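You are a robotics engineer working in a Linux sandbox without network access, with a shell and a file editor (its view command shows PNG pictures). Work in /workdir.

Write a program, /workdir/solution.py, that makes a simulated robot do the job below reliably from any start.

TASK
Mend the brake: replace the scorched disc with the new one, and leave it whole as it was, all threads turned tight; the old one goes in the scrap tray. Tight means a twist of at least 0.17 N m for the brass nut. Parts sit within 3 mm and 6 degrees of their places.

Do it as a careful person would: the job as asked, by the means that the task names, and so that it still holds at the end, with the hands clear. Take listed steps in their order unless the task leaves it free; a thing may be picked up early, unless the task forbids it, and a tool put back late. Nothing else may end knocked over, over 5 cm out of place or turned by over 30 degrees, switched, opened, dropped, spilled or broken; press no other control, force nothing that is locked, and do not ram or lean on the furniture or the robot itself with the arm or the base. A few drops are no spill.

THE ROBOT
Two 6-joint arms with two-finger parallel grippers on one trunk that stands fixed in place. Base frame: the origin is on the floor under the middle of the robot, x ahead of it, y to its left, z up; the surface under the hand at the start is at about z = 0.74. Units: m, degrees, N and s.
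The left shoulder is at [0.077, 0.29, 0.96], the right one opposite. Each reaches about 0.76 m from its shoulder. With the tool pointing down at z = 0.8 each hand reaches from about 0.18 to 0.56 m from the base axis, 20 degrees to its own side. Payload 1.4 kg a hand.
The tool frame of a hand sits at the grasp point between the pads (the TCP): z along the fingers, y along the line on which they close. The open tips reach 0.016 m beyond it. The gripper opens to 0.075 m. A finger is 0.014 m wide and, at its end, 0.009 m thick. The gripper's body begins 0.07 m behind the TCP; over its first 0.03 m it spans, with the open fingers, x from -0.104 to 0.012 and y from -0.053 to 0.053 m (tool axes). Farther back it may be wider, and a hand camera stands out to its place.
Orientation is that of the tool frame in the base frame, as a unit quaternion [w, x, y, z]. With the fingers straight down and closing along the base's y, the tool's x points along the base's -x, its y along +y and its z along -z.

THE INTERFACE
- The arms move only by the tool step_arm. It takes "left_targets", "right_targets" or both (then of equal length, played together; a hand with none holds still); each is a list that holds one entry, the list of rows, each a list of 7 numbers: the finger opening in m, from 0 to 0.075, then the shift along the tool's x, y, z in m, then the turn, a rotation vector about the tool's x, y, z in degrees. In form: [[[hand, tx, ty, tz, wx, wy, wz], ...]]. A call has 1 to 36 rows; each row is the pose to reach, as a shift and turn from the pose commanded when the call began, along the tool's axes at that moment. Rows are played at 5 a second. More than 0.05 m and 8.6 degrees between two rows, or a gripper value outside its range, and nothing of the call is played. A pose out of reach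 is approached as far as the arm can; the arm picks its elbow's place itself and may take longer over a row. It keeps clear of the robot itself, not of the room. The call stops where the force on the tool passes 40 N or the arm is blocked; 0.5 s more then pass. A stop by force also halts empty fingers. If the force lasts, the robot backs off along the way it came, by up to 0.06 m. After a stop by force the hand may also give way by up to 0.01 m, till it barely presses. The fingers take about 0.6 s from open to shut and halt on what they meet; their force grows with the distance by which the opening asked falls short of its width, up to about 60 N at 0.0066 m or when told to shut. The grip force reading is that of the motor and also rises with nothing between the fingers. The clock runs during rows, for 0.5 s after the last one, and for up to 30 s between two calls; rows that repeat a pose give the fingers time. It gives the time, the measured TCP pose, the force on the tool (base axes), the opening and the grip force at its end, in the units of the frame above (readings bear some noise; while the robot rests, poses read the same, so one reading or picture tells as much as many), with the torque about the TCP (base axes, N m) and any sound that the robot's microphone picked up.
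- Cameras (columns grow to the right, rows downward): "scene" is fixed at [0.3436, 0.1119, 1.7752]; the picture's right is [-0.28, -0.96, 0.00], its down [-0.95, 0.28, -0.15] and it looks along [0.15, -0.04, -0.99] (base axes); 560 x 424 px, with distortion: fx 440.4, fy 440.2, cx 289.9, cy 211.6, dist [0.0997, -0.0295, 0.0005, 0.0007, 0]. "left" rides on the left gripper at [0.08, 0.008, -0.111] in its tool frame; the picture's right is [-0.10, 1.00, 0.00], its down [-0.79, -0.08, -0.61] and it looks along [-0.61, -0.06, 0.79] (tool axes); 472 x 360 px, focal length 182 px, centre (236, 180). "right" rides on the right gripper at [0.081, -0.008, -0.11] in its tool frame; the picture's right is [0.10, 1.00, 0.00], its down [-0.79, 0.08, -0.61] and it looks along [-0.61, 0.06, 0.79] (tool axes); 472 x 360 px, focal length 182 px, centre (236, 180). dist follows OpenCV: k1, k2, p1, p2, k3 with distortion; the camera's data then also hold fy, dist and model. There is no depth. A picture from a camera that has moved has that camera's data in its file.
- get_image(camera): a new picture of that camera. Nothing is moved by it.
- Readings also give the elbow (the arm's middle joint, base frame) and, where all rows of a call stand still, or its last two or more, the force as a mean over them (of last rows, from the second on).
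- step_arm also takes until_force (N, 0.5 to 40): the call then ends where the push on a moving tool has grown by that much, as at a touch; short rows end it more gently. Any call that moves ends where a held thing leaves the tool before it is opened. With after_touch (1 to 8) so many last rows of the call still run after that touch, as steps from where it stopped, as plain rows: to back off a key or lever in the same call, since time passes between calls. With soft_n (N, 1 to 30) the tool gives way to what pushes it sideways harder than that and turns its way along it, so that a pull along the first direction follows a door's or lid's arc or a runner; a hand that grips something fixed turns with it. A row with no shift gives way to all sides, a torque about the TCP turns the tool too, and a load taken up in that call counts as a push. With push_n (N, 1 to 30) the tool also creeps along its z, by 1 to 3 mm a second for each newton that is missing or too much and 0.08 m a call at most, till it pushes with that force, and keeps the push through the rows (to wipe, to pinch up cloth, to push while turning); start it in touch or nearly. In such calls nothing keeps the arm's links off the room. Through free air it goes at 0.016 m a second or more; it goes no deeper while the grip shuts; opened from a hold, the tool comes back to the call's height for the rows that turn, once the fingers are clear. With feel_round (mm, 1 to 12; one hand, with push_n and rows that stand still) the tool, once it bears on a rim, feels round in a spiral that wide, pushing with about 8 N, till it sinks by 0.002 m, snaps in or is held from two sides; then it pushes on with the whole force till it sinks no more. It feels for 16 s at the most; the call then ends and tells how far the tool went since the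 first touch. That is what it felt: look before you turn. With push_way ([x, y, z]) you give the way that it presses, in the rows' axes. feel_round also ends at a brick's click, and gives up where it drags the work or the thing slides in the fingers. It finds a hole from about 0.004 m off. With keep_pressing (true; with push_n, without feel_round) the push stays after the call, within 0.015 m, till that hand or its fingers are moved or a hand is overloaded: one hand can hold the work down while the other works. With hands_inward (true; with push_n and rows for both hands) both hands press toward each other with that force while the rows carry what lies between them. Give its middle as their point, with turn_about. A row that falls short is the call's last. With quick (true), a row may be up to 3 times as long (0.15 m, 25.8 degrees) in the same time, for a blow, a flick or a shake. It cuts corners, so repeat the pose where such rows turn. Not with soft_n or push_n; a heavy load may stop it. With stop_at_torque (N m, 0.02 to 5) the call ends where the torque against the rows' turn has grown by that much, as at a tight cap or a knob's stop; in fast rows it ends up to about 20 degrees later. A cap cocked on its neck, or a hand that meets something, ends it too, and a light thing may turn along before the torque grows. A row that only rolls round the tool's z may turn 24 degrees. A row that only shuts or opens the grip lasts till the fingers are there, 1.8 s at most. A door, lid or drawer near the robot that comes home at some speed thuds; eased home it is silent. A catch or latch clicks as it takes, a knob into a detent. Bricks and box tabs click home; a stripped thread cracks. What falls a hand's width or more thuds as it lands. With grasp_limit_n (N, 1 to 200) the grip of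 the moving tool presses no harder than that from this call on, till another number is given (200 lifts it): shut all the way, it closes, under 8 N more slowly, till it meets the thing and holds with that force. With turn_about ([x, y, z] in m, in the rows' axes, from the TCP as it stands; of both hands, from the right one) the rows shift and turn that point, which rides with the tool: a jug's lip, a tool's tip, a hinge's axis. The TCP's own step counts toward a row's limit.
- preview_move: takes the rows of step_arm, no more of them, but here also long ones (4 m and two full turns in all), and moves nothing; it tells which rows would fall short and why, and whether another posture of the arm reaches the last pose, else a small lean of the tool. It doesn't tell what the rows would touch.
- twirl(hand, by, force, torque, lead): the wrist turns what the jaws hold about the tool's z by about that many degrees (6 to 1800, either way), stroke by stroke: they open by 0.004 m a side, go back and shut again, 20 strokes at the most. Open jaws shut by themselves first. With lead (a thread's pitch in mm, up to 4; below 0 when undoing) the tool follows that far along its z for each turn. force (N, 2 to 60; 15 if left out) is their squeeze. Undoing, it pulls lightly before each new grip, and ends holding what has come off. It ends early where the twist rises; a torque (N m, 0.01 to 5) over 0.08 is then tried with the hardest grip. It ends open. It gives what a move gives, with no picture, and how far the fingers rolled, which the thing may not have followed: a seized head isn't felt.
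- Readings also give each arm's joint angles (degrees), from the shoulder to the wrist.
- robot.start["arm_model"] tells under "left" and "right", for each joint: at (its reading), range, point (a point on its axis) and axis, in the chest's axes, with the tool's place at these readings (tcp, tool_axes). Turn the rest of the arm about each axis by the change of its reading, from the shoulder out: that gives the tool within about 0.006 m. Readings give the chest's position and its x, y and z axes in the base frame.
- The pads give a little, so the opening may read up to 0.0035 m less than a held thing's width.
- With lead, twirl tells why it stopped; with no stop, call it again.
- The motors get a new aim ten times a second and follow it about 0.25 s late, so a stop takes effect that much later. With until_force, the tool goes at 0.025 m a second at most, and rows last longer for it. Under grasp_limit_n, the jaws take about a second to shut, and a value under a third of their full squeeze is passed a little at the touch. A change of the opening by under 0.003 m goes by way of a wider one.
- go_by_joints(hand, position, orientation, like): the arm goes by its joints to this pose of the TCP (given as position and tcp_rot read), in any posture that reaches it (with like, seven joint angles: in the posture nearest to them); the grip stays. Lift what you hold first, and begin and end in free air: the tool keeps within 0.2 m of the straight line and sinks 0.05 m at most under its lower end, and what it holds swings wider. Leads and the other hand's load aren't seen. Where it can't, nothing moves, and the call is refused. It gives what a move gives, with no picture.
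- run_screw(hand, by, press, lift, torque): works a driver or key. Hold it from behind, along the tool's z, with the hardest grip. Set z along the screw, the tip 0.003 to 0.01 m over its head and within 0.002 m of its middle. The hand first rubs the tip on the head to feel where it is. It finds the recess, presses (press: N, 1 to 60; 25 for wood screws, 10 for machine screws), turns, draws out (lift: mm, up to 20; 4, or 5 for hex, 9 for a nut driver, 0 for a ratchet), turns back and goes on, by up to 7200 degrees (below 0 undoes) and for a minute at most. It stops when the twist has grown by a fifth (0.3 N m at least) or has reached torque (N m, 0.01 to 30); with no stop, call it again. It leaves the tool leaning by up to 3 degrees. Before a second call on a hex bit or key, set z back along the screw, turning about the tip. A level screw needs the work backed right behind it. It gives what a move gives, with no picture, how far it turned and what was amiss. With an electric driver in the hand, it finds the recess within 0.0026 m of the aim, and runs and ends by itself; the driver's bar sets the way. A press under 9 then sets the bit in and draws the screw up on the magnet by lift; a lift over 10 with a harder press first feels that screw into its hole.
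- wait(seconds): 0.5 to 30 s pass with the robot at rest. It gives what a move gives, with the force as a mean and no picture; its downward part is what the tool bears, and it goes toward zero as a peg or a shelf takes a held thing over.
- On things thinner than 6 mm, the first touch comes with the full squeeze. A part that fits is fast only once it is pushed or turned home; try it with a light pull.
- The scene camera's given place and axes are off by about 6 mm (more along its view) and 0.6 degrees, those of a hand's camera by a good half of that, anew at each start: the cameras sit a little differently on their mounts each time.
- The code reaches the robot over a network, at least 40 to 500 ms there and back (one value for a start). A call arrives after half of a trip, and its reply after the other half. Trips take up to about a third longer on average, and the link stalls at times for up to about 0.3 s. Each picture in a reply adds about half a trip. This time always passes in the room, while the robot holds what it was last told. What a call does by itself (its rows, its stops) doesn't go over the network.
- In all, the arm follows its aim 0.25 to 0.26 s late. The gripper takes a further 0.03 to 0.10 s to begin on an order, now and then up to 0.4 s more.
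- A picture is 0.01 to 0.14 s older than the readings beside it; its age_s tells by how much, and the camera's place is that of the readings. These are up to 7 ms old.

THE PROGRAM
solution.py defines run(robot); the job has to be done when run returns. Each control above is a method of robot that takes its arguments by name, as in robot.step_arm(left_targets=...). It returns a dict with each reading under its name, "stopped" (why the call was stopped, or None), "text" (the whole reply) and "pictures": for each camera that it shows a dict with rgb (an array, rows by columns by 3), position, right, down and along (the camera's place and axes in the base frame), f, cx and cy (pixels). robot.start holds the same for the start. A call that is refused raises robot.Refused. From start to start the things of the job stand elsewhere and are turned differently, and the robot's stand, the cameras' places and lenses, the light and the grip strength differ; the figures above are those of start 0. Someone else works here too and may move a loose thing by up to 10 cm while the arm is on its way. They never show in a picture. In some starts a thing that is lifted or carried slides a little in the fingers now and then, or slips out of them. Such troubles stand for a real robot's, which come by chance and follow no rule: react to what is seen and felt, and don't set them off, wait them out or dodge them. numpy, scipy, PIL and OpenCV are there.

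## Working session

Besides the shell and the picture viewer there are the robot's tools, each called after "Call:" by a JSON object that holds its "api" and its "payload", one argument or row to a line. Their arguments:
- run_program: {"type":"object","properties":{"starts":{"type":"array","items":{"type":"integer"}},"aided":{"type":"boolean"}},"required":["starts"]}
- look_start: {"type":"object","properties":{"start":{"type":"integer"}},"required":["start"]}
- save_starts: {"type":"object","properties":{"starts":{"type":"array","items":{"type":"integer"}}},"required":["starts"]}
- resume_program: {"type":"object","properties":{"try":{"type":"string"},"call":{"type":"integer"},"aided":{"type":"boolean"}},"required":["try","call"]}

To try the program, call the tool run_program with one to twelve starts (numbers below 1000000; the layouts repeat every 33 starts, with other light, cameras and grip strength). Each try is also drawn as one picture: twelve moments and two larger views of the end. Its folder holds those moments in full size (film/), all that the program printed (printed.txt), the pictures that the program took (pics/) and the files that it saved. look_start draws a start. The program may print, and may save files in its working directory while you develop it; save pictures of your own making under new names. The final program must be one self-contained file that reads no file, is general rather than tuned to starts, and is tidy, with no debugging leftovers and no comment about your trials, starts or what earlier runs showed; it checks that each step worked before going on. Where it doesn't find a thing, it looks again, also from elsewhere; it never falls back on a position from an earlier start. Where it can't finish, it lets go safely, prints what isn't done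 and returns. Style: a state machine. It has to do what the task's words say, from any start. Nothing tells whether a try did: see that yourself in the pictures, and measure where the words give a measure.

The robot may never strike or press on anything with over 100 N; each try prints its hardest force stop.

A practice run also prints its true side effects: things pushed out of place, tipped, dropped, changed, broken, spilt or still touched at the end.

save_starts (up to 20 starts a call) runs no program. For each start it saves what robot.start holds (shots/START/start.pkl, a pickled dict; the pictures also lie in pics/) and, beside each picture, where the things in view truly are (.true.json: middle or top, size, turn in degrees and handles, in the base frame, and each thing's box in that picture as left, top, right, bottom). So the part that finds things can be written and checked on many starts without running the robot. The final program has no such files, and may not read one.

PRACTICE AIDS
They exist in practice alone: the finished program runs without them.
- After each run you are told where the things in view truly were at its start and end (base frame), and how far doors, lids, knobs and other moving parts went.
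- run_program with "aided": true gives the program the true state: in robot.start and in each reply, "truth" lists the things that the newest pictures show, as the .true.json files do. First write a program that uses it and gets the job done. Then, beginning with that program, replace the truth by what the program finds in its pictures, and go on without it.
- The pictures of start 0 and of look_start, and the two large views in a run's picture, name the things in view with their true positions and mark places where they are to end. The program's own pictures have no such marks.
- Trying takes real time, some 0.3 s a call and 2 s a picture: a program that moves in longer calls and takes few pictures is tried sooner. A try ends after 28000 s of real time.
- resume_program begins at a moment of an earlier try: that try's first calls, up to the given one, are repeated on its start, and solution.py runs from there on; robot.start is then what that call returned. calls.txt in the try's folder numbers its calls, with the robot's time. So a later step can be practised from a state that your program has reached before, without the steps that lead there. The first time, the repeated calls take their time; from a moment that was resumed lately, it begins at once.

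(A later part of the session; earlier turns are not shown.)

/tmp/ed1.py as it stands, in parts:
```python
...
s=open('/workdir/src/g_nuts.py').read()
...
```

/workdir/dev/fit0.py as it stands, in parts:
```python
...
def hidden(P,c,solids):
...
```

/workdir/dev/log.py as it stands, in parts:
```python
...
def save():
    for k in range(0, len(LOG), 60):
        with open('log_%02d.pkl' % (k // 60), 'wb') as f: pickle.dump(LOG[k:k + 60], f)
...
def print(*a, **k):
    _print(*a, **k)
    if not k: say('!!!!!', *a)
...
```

View /tmp/end_0.png

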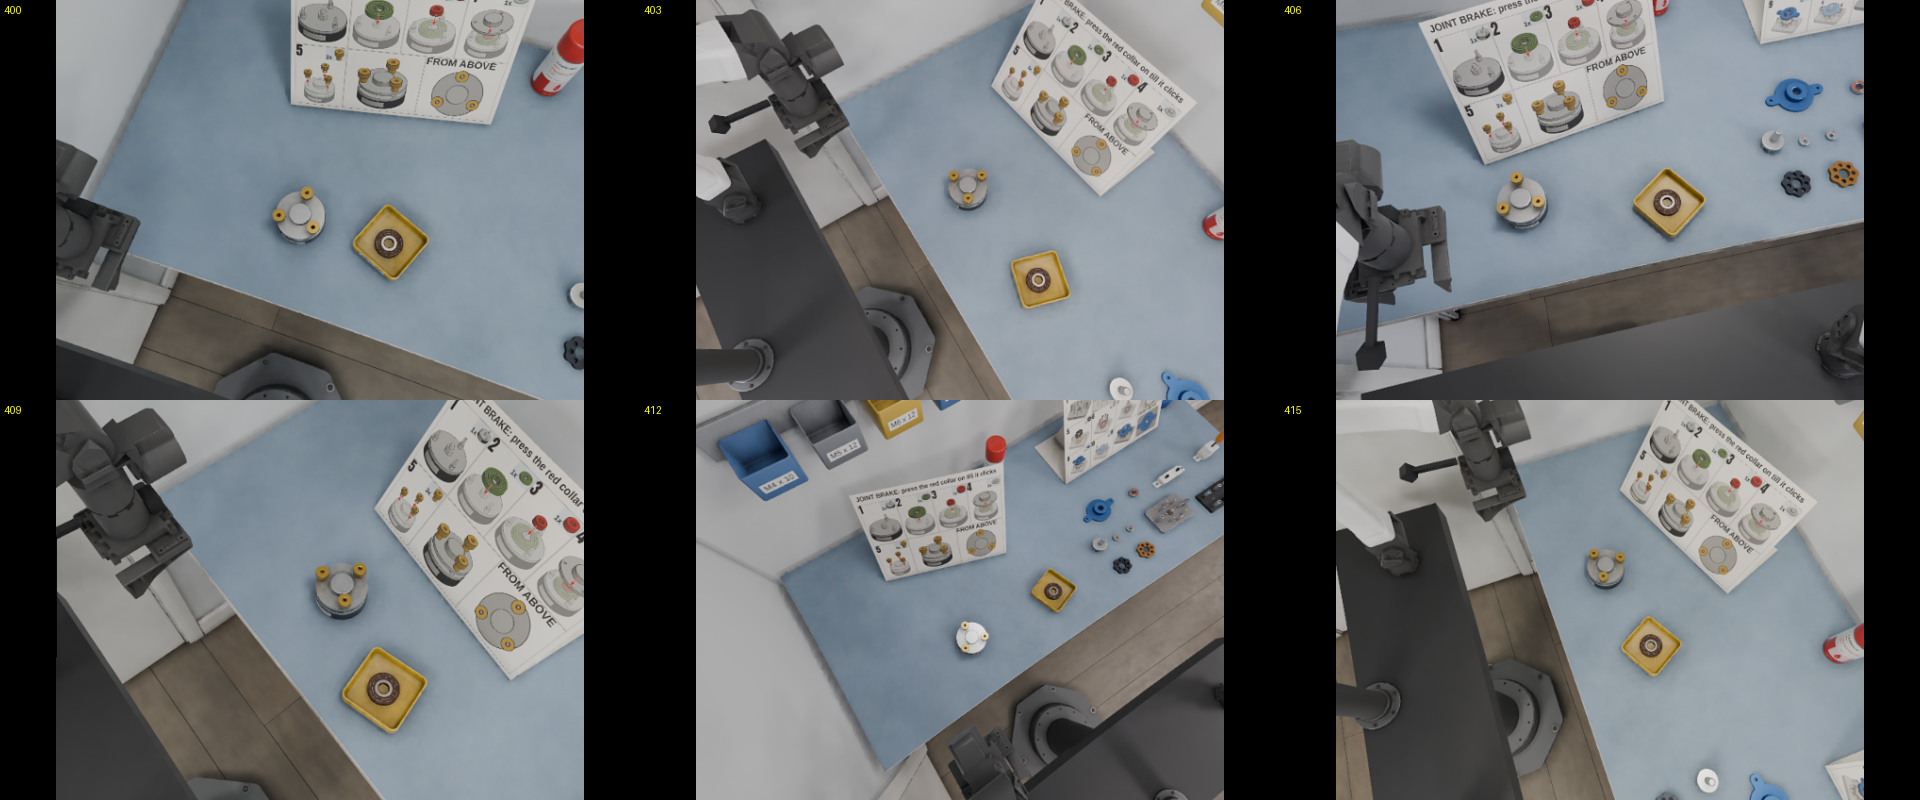

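View /tmp/end_1.png

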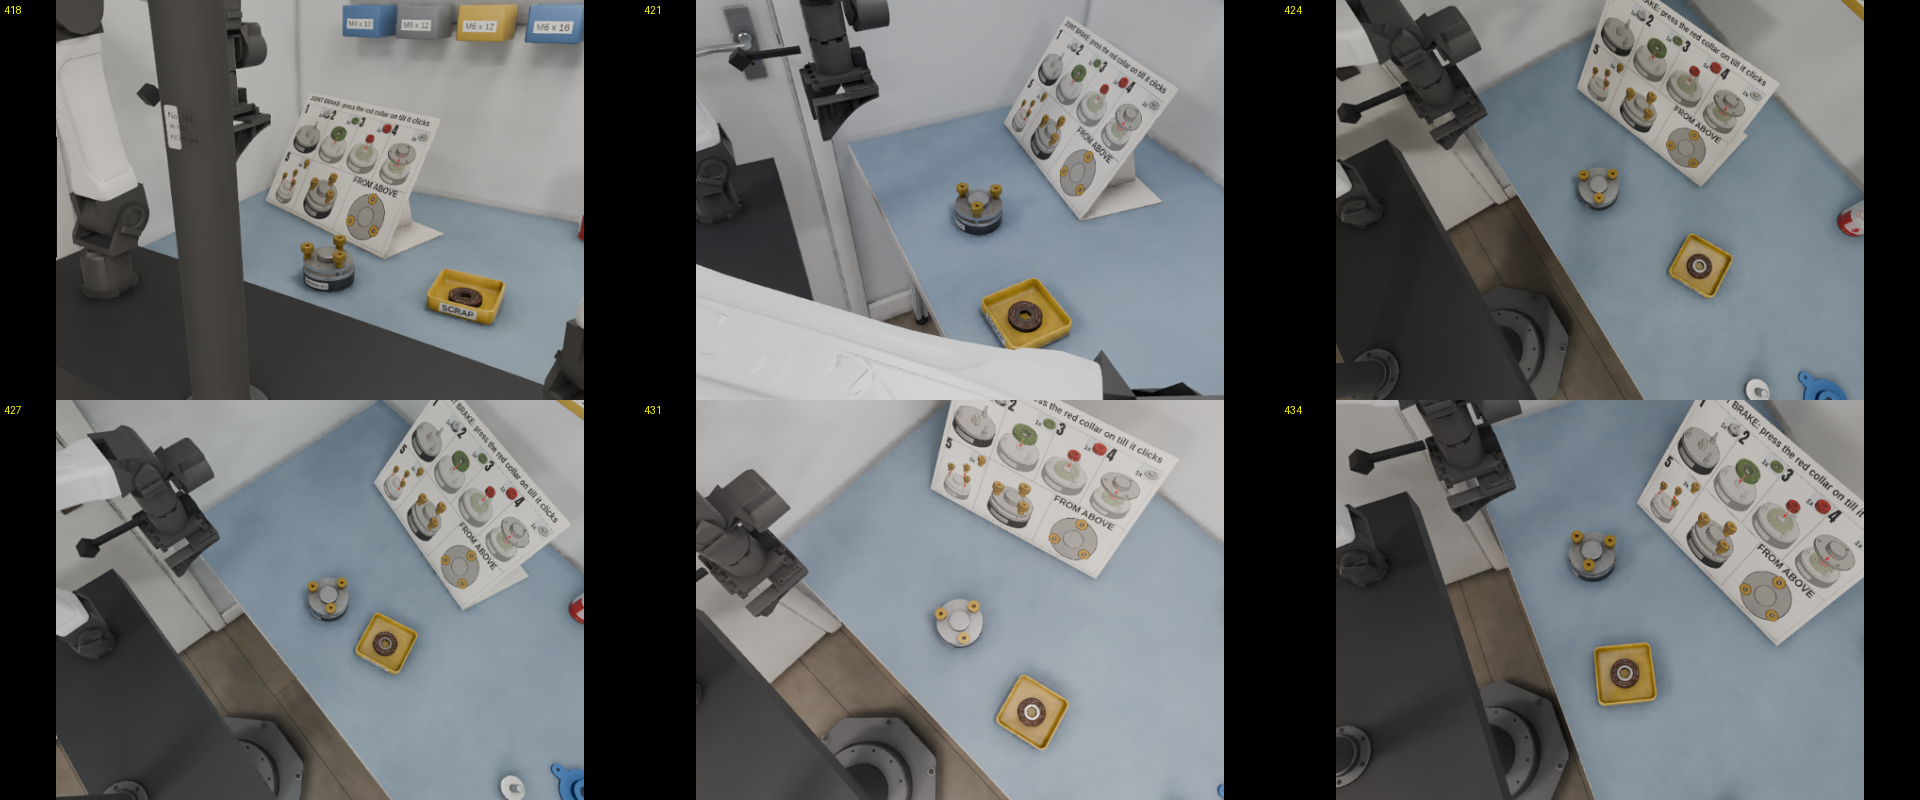

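```bash
cd /workdir && sed -n 1140,1215p solution.py; sed -n 1720,1821p solution.py
```

```text
            viewpoint = self.raised(self.viewpoint(at_height(point, TABLE + height), swing))
            if self.reaches(viewpoint, 30) and viewpoint.apply(WRIST)[1] < self.bench.left_edge:
                self.go(viewpoint, opening=0.075)
                views.append(self.look())
        return views

    def calibrate_on(self, thing):
        """Look at a thing from several sides and fit the arm's errors."""
        bench, sightings, miss, pose = self.bench, [], np.inf, thing.pose
        shape, top, spread = bench.shape(thing), bench.top(thing), [5, 5, 4, 1.5, 1.5, 3]
        thing.astray, self.offsets, self.sag = True, np.zeros(6), 0.0
        for height, swing, pitch in self.VIEWS:
            viewpoint = self.raised(self.viewpoint(at_height(pose.p, TABLE + top + height), swing, pitch))
            if not self.reaches(viewpoint, 30):
                continue
            self.go(viewpoint, opening=0.075)
            view, guesses = self.look(), [pose]
            if not sightings:
                spots = [spot for spot in bench.spots(view, thing) if apart(spot, pose.p) < 0.13][:2]
                guesses = [bench.rough_fit(view, thing, spot)[1] for spot in [pose.p] + spots]
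            quality, seen = view.best_fit(shape, [view.best_fit(shape, guesses, spread, top)[1]], spread, top)
            if quality > bench.GOOD:
                sightings.append((self.q, self.slack.copy(), seen.inverse() @ self.tool()))
                pose, miss = self.calibrate(sightings, seen)
            elif not sightings:
                break
        if len(sightings) < 4 or miss > 1.6:
            raise Trouble(f"the {self.side} hand does not get a steady sight of the {thing.name}")
        thing.pose, thing.astray, self.calibrated = pose, False, True

    def watch(self, thing=None, needed=True):
        """Take a picture and measure the load and the thing in it; returns the view."""
        view = self.look()
        if self.load:
            self.measure_load(view)
        if thing and not self.bench.see(view, thing, 1.2 if self.side == "left" else 3) and needed:
            thing.astray = True
            raise Trouble(f"the {thing.name} is not where it was")
        return view

    def measure_load(self, view):
        """Measure how the load sits in the fingers, also if it has slid, and leave it out of the view."""
        part, tool = self.load, self.tool()
        self.check_grip(part)
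        turns = (0, -15, 15) if part.symmetry == 60 else (0,)
        guesses = [tool @ part.gripped @ standing(0 * UP, turned) for turned in turns]
        quality, pose = view.best_fit(part.shape, guesses, part.spread(1.5, 0.6, 0.7, 1.5), part.grip_at)
        guesses = [tool @ part.gripped.shifted(slide) for slide in (0 * UP, 0.005 * UP)]
        slid = view.best_fit(part.shape, guesses, part.spread(4, 4, 5, 5), part.grip_at)
        if slid[0] > quality + 0.08:
            quality, pose = slid
            part.gripped = tool.inverse() @ pose
        if quality > self.bench.FAIR:
            part.held = tool.inverse() @ pose
        view.cover_thing(part.shape, tool @ part.held)

    def locate(self, part):
        """Measure where a part is, on the brake or off it; an upset one may be hidden from here."""
        self.watch(self.bench.brake if part.fitted else part, needed=not part.upset)
        return self.bench.place(part).p

    def stances(self, part, pitches, keyed):
        """The yaws and pitches in which a part may be taken, best first.

        Keyed, the hand faces the part in a way that lets the fingers pass between the brake's studs.
        """
        azimuth = self.azimuth(self.bench.place(part).p)
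        if part.upset:
            costs = {(azimuth + swing, pitch): part.awkwardness(azimuth + swing, pitch)
                     + 0.05 * (abs(swing) + abs(pitch - 24)) for swing in range(-100, 101, 5)
                     for pitch in range(-32, 49, 4)}
            return sorted(costs, key=costs.get)
        yaws = azimuth + np.arange(-70, 71, 10)
        if part.fitted:
            yaws = [self.work_yaw()]
        elif keyed and part.symmetry:
            raise Trouble(f"the {part.name} is not in sight")
        if not found or apart(part.pose.p, last.p) > 0.04:
            views = self.use(hand).views_round(part.pose.p)
            if len(views) > 1 and not self.bench.hunt(views, part, 0.03):
                raise Trouble(f"the {part.name} is not where it seemed to be")
        self.bench.regain(part)

    def stand_up(self, part):
        self.pass_on(part, self.left)

    def put_away(self, part):
        hand = self.left if self.left.load is part else self.right
        hand.park(self.parking() if hand is self.left else hand.tool().p, [hand])

    def unscrew(self, nut):
        Spanner(self.use(self.left), nut).undo()
        self.left.park(self.parking(), [self.left])

    def take_off(self, part):
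        self.use(self.left).take(part, WORK_PITCHES)
        self.left.park(self.parking(), [self.left])

    def pass_on(self, part, to):
        """Have whichever hand can take the part set it down within easy reach of the hand given."""
        for pitches, hand in itertools.product((WORK_PITCHES, STEEP_PITCHES), self.hands):
            if hand.stance(part, pitches):
                self.use(hand).take(part, pitches)
                middle = (hand.points[0] + to.points[0]) / 2
                near = self.parking() if hand is to is self.left else middle + [0.36, 0, 0]
                return hand.park(near, {hand} if part.upset else {hand, to})
        part.upset = not part.fitted
        raise Trouble(f"the {part.name} is out of reach")

    def scrap(self, disc):
        floor = self.bench.tray.pose.p + UP * TRAY_FLOOR
        for hand in self.hands[:1] if disc.fitted else self.hands:
            pitches = [pitch for pitch in WORK_PITCHES + (STEEP_PITCHES[:2] if hand is self.right else ())
                       if hand.reaches(pinch(floor, hand.azimuth(floor), pitch), 55)]
            if hand.stance(disc, pitches):
                self.use(hand).take(disc, pitches)
                return hand.put_in_tray()
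        self.pass_on(disc, min(self.hands, key=lambda hand: hand.radius(floor)))

    def fetch(self, part, pitches):
        """Have the left hand take a loose part in a way that suits its seat."""
        if not self.left.stance(part, pitches, keyed=True):
            self.pass_on(part, self.left)
        self.use(self.left).take(part, pitches, keyed=True)

    def fit(self, part):
        hand, bench = self.left, self.bench
        self.fetch(part, WORK_PITCHES)
        clicks = self.link.clicks
        hand.insert()
        hand.press_home([6, 10, 15, 20, 26] if part is bench.collar else [4], clicks)
        if part is bench.collar and self.link.clicks == clicks:
            raise Trouble("the collar does not click")
        hand.let_go()
        part.fitted, part.rise = True, 0.0
        hand.move(hand.tool().shifted(UP * 0.03), pace=0.008)
        quality, rise, tilt = bench.sits(hand.watch(bench.brake), part, (0, part.entry / 2, part.entry))
        if quality < bench.FAIR or rise > 0.002 or tilt > 4:
            bench.lose(part)
            raise Trouble(f"the {part.name} is not on its seat")

    def start(self, nut):
        spanner = Spanner(self.left, nut)
        self.fetch(nut, [spanner.pitch])
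        spanner.start()

    def run_down(self, nut):
        Spanner(self.use(self.left), nut).run_down()

    def tighten(self, nut):
        Spanner(self.use(self.left), nut).tighten()

    def check_tray(self, disc):
        """Look once more at the tray and the disc in it; what has left its place is then looked for."""
        hands = [hand for hand in self.hands if hand.calibrated]
        hand = self.use(min(hands, key=lambda hand: hand.radius(disc.pose.p)))
        hand.go(hand.raised(hand.viewpoint(disc.pose.p + UP * 0.065, pitch=20)), opening=0.075)
        view = hand.watch(self.bench.tray)
        self.checked, disc.astray = True, not self.bench.see(view, disc, 3)

    def inspect(self, brake):
        hand = self.use(self.left)
        hand.go(hand.viewpoint(brake.pose.p + UP * 0.11), opening=0.075)
        view = hand.watch(brake)
        for nut in self.bench.nuts:
            quality, rise, _ = self.bench.sits(view, nut, (0, THREAD_LENGTH))
            nut.tight = quality > self.bench.FAIR and rise < 0.002
        self.inspected = all(nut.tight for nut in self.bench.nuts)

    def finish(self, _):
        for hand in self.hands:
            if hand.load:
                hand.abandon()
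            hand.rest()


def run(robot):
    Job(robot).run()
```

```bash
cd /workdir && cat > /tmp/hidden.py <<'E'
import glob, json, numpy as np, cv2
from PIL import Image, ImageDraw
tiles=[]
for d in sorted(glob.glob('runs/035_start*')):
    best=[]
    for f in sorted(glob.glob(d+'/pics/*_left.png'), key=lambda s:int(s.split('/')[-1].split('_')[0])):
        im=np.array(Image.open(f).convert('RGB'))
        hsv=cv2.cvtColor(im,cv2.COLOR_RGB2HSV)
        H,S,V=[hsv[...,i].astype(int) for i in range(3)]
        red=((H<6)|(H>172))&(S>130)&(V>60)
        green=(H>32)&(H<75)&(S>60)&(V>25)
        near=cv2.dilate(green.astype(np.uint8),np.ones((5,5)))>0
        touch=red&near
        touch[:90]=False
        if touch.sum()>25 and green[90:].sum()>500:
            ys,xs=np.nonzero(touch); best.append((f,int(xs.mean()),int(ys.mean()),int(touch.sum()),int(green[90:].sum())))
    print(d,[(b[0].split('/')[-1][:3],b[3],b[4]) for b in best])
    pick=[best[-1]] if best else []
    top=max(best,key=lambda b:b[3]) if best else None
    for b in [top]:
        im=Image.open(b[0]).convert('RGB').crop((b[1]-80,b[2]-65,b[1]+80,b[2]+75)).resize((400,350),Image.LANCZOS)
        ImageDraw.Draw(im).text((4,4),d[-3:]+' '+b[0].split('/')[-1],fill=(255,255,0))
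        tiles.append(im)
M=Image.new('RGB',(1600,1050))
for i,t in enumerate(tiles): M.paste(t,((i%4)*400,(i//4)*350))
M.save('/tmp/hidden.png')
E
python3 /tmp/hidden.py; grep -c . runs/035_start412/calls.txt; ls runs/035_start412/film; awk '{print $4}' runs/035_start412/calls.txt | sort | uniq -c; ls runs/035_start412/pics | grep -v json | grep -v left | tr '\n' ' '
```

```text
runs/035_start400 []
771
00_0s.png
01_56s.png
02_119s.png
03_177s.png
04_302s.png
05_473s.png
06_730s.png
07_956s.png
08_1186s.png
09_1391s.png
10_1722s.png
11_2100s.png
    210 get_image
    561 step_arm
000_right.png 000_scene.png 376_right.png 378_right.png 380_right.png 382_right.png 384_right.png 386_right.png 388_right.png 390_right.png 392_right.png 394_right.png 399_right.png 401_right.png 409_right.png 832_right.png Traceback (most recent call last):
  File "/tmp/hidden.py", line 21, in <module>
    im=Image.open(b[0]).convert('RGB').crop((b[1]-80,b[2]-65,b[1]+80,b[2]+75)).resize((400,350),Image.LANCZOS)
                  ~^^^
TypeError: 'NoneType' object is not subscriptable
```

View /tmp/hidden.png

```text
The path /tmp/hidden.png does not exist. Please provide a valid path.
```

```bash
cd /workdir && cat > /tmp/sheet.py <<'E'
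import sys, glob
from PIL import Image, ImageDraw
d,a,b,out=sys.argv[1],int(sys.argv[2]),int(sys.argv[3]),sys.argv[4]
fs=[f for f in sorted(glob.glob(d+'/pics/*_left.png')) if a<=int(f.split('/')[-1].split('_')[0])<=b]
print(len(fs))
n=8
M=Image.new('RGB',(236*n,180*((len(fs)+n-1)//n)))
for i,f in enumerate(fs):
    im=Image.open(f).convert('RGB').resize((236,180),Image.LANCZOS)
    ImageDraw.Draw(im).text((3,3),f.split('/')[-1][:3],fill=(255,0,255))
    M.paste(im,((i%n)*236,(i//n)*180))
M.save(out)
E
python3 /tmp/sheet.py runs/035_start412 420 640 /tmp/sheet.png
```

```text
61
```

View /tmp/sheet.png

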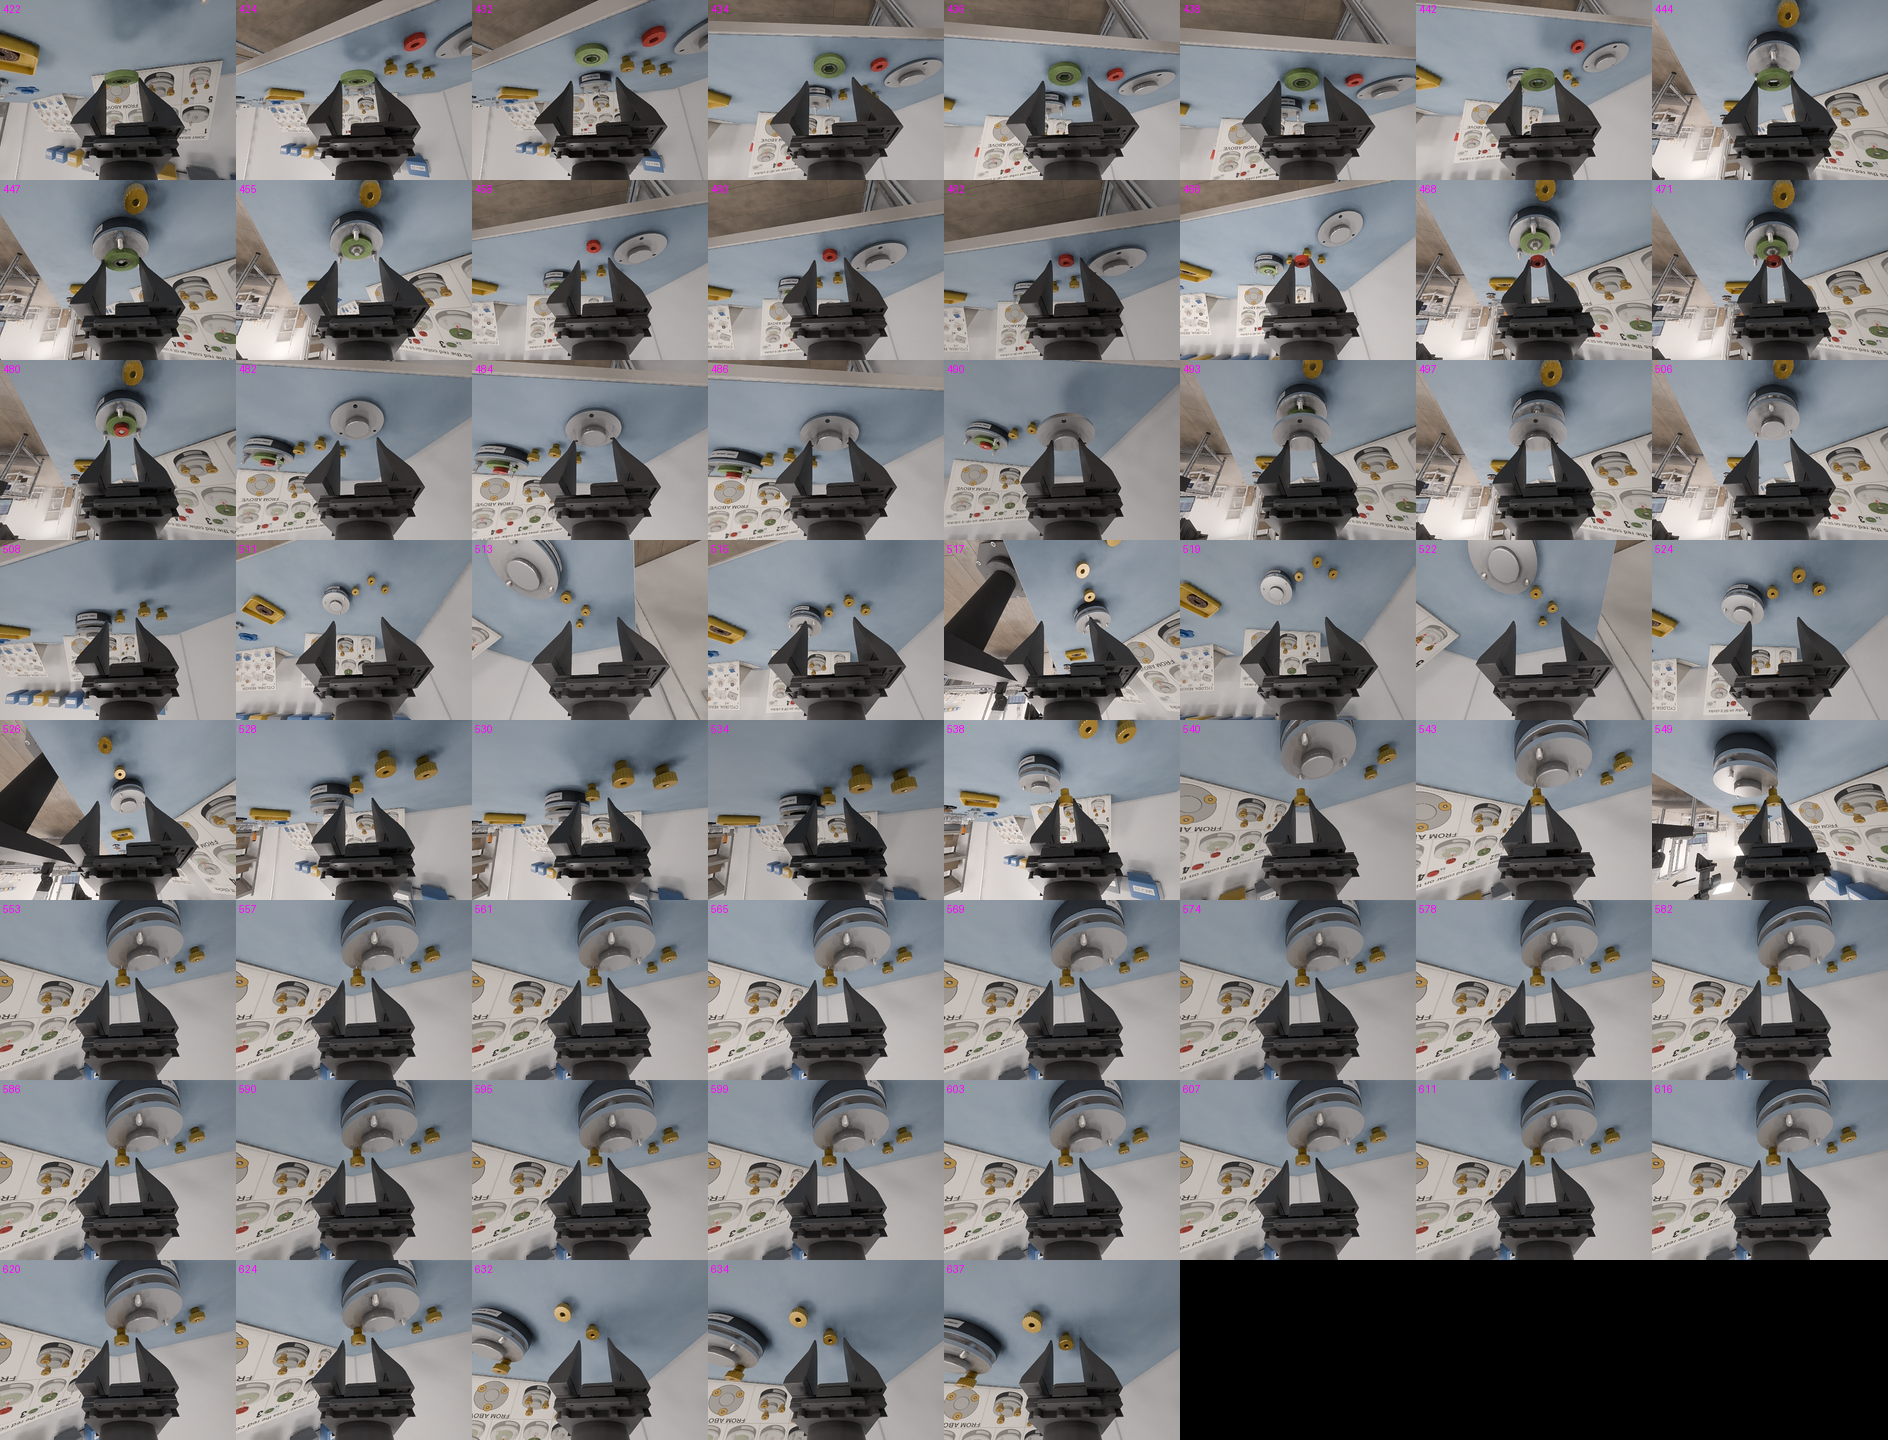

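```bash
cd /workdir && cat > /tmp/hidden.py <<'E'
import glob, numpy as np, cv2
from PIL import Image, ImageDraw
tiles=[]
for d in sorted(glob.glob('runs/035_start*')):
    best=[]
    for f in sorted(glob.glob(d+'/pics/*_left.png')):
        im=np.array(Image.open(f).convert('RGB'))
        hsv=cv2.cvtColor(im,cv2.COLOR_RGB2HSV)
        H,S,V=[hsv[...,i].astype(int) for i in range(3)]
        red=((H<7)|(H>172))&(S>120)&(V>50)
        green=(H>30)&(H<75)&(S>60)&(V>25)
        near=cv2.dilate(green.astype(np.uint8),np.ones((9,9)))>0
        touch=red&near
        touch[170:]=False; touch[:,:170]=False; touch[:,310:]=False
        if touch.sum()>15:
            ys,xs=np.nonzero(touch); best.append((f,int(xs.mean()),int(ys.mean()),int(touch.sum())))
    print(d,[(b[0].split('/')[-1][:3],b[3]) for b in best])
    b=max(best,key=lambda b:b[3])
    im=Image.open(b[0]).convert('RGB').crop((b[1]-80,b[2]-80,b[1]+80,b[2]+60)).resize((400,350),Image.LANCZOS)
    ImageDraw.Draw(im).text((4,4),d[-3:]+' '+b[0].split('/')[-1],fill=(255,255,0))
    tiles.append(im)
M=Image.new('RGB',(1600,1050))
for i,t in enumerate(tiles): M.paste(t,((i%4)*400,(i//4)*350))
M.save('/tmp/hidden.png')
fs=sorted(glob.glob('runs/035_start412/film/*.png'))[4:10]
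M=Image.new('RGB',(1920,800))
for i,f in enumerate(fs):
    im=Image.open(f).convert('RGB'); ImageDraw.Draw(im).text((4,4),f.split('/')[-1],fill=(255,255,0)); M.paste(im,((i%3)*640,(i//3)*400))
M.save('/tmp/f412.png')
E
python3 /tmp/hidden.py
```

```text
runs/035_start400 [('361', 29), ('387', 28), ('391', 67), ('399', 167)]
runs/035_start403 [('447', 65), ('456', 182)]
runs/035_start406 [('390', 53), ('398', 150)]
runs/035_start409 [('399', 78), ('408', 185)]
runs/035_start412 [('343', 37), ('471', 71), ('480', 169)]
runs/035_start415 [('368', 78), ('376', 154)]
runs/035_start418 [('358', 69), ('363', 52), ('369', 62), ('376', 60), ('380', 39), ('388', 166)]
runs/035_start421 [('385', 61), ('396', 108)]
runs/035_start424 [('423', 73), ('431', 121)]
runs/035_start427 [('416', 29), ('419', 71), ('426', 229)]
runs/035_start431 [('323', 77), ('433', 52), ('438', 46), ('445', 45), ('451', 73), ('458', 55), ('468', 170)]
runs/035_start434 [('354', 46), ('356', 70), ('361', 66), ('369', 154)]
```

View /tmp/hidden.png

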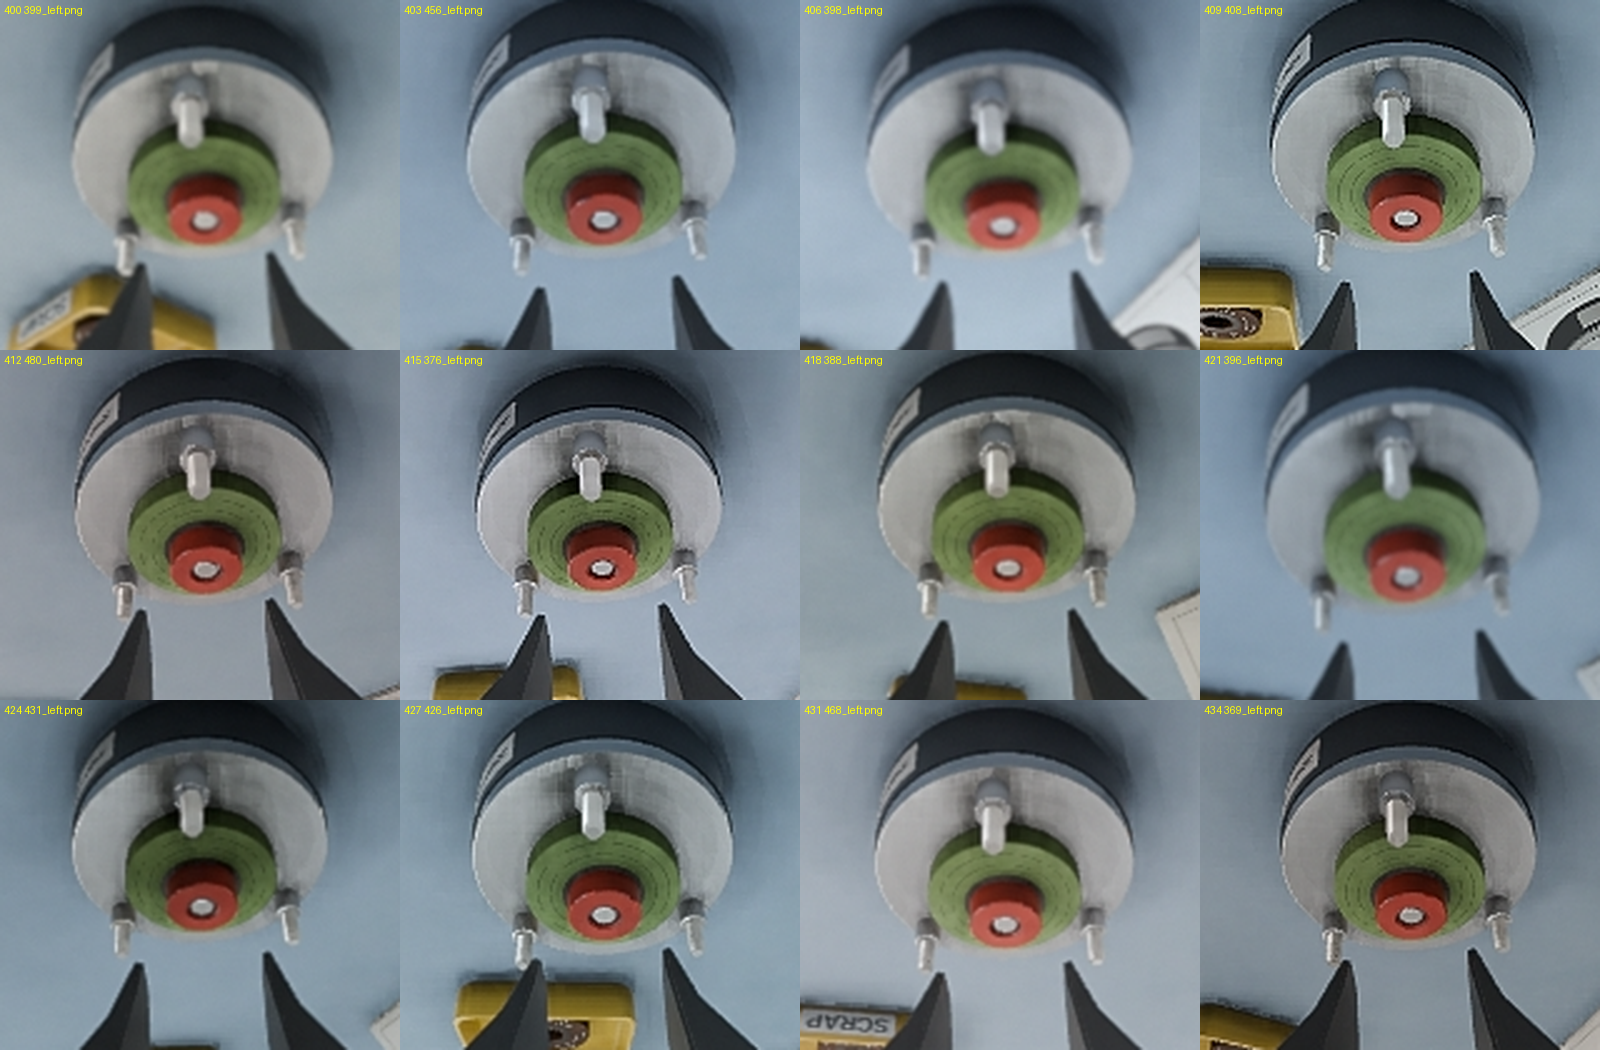

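View /tmp/f412.png

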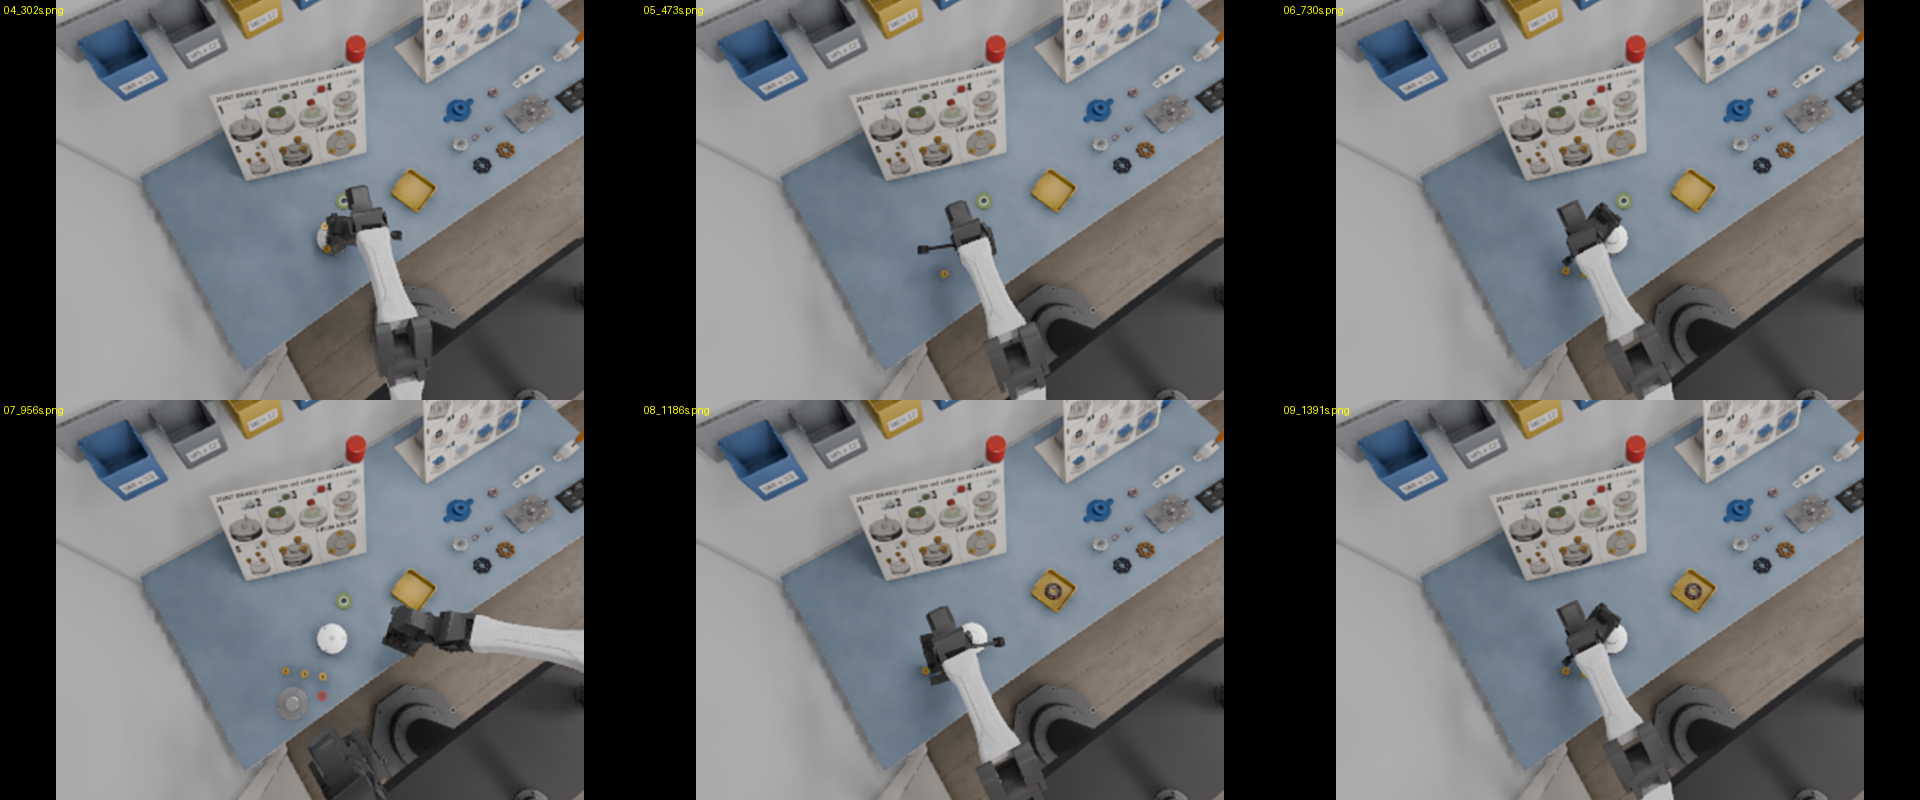

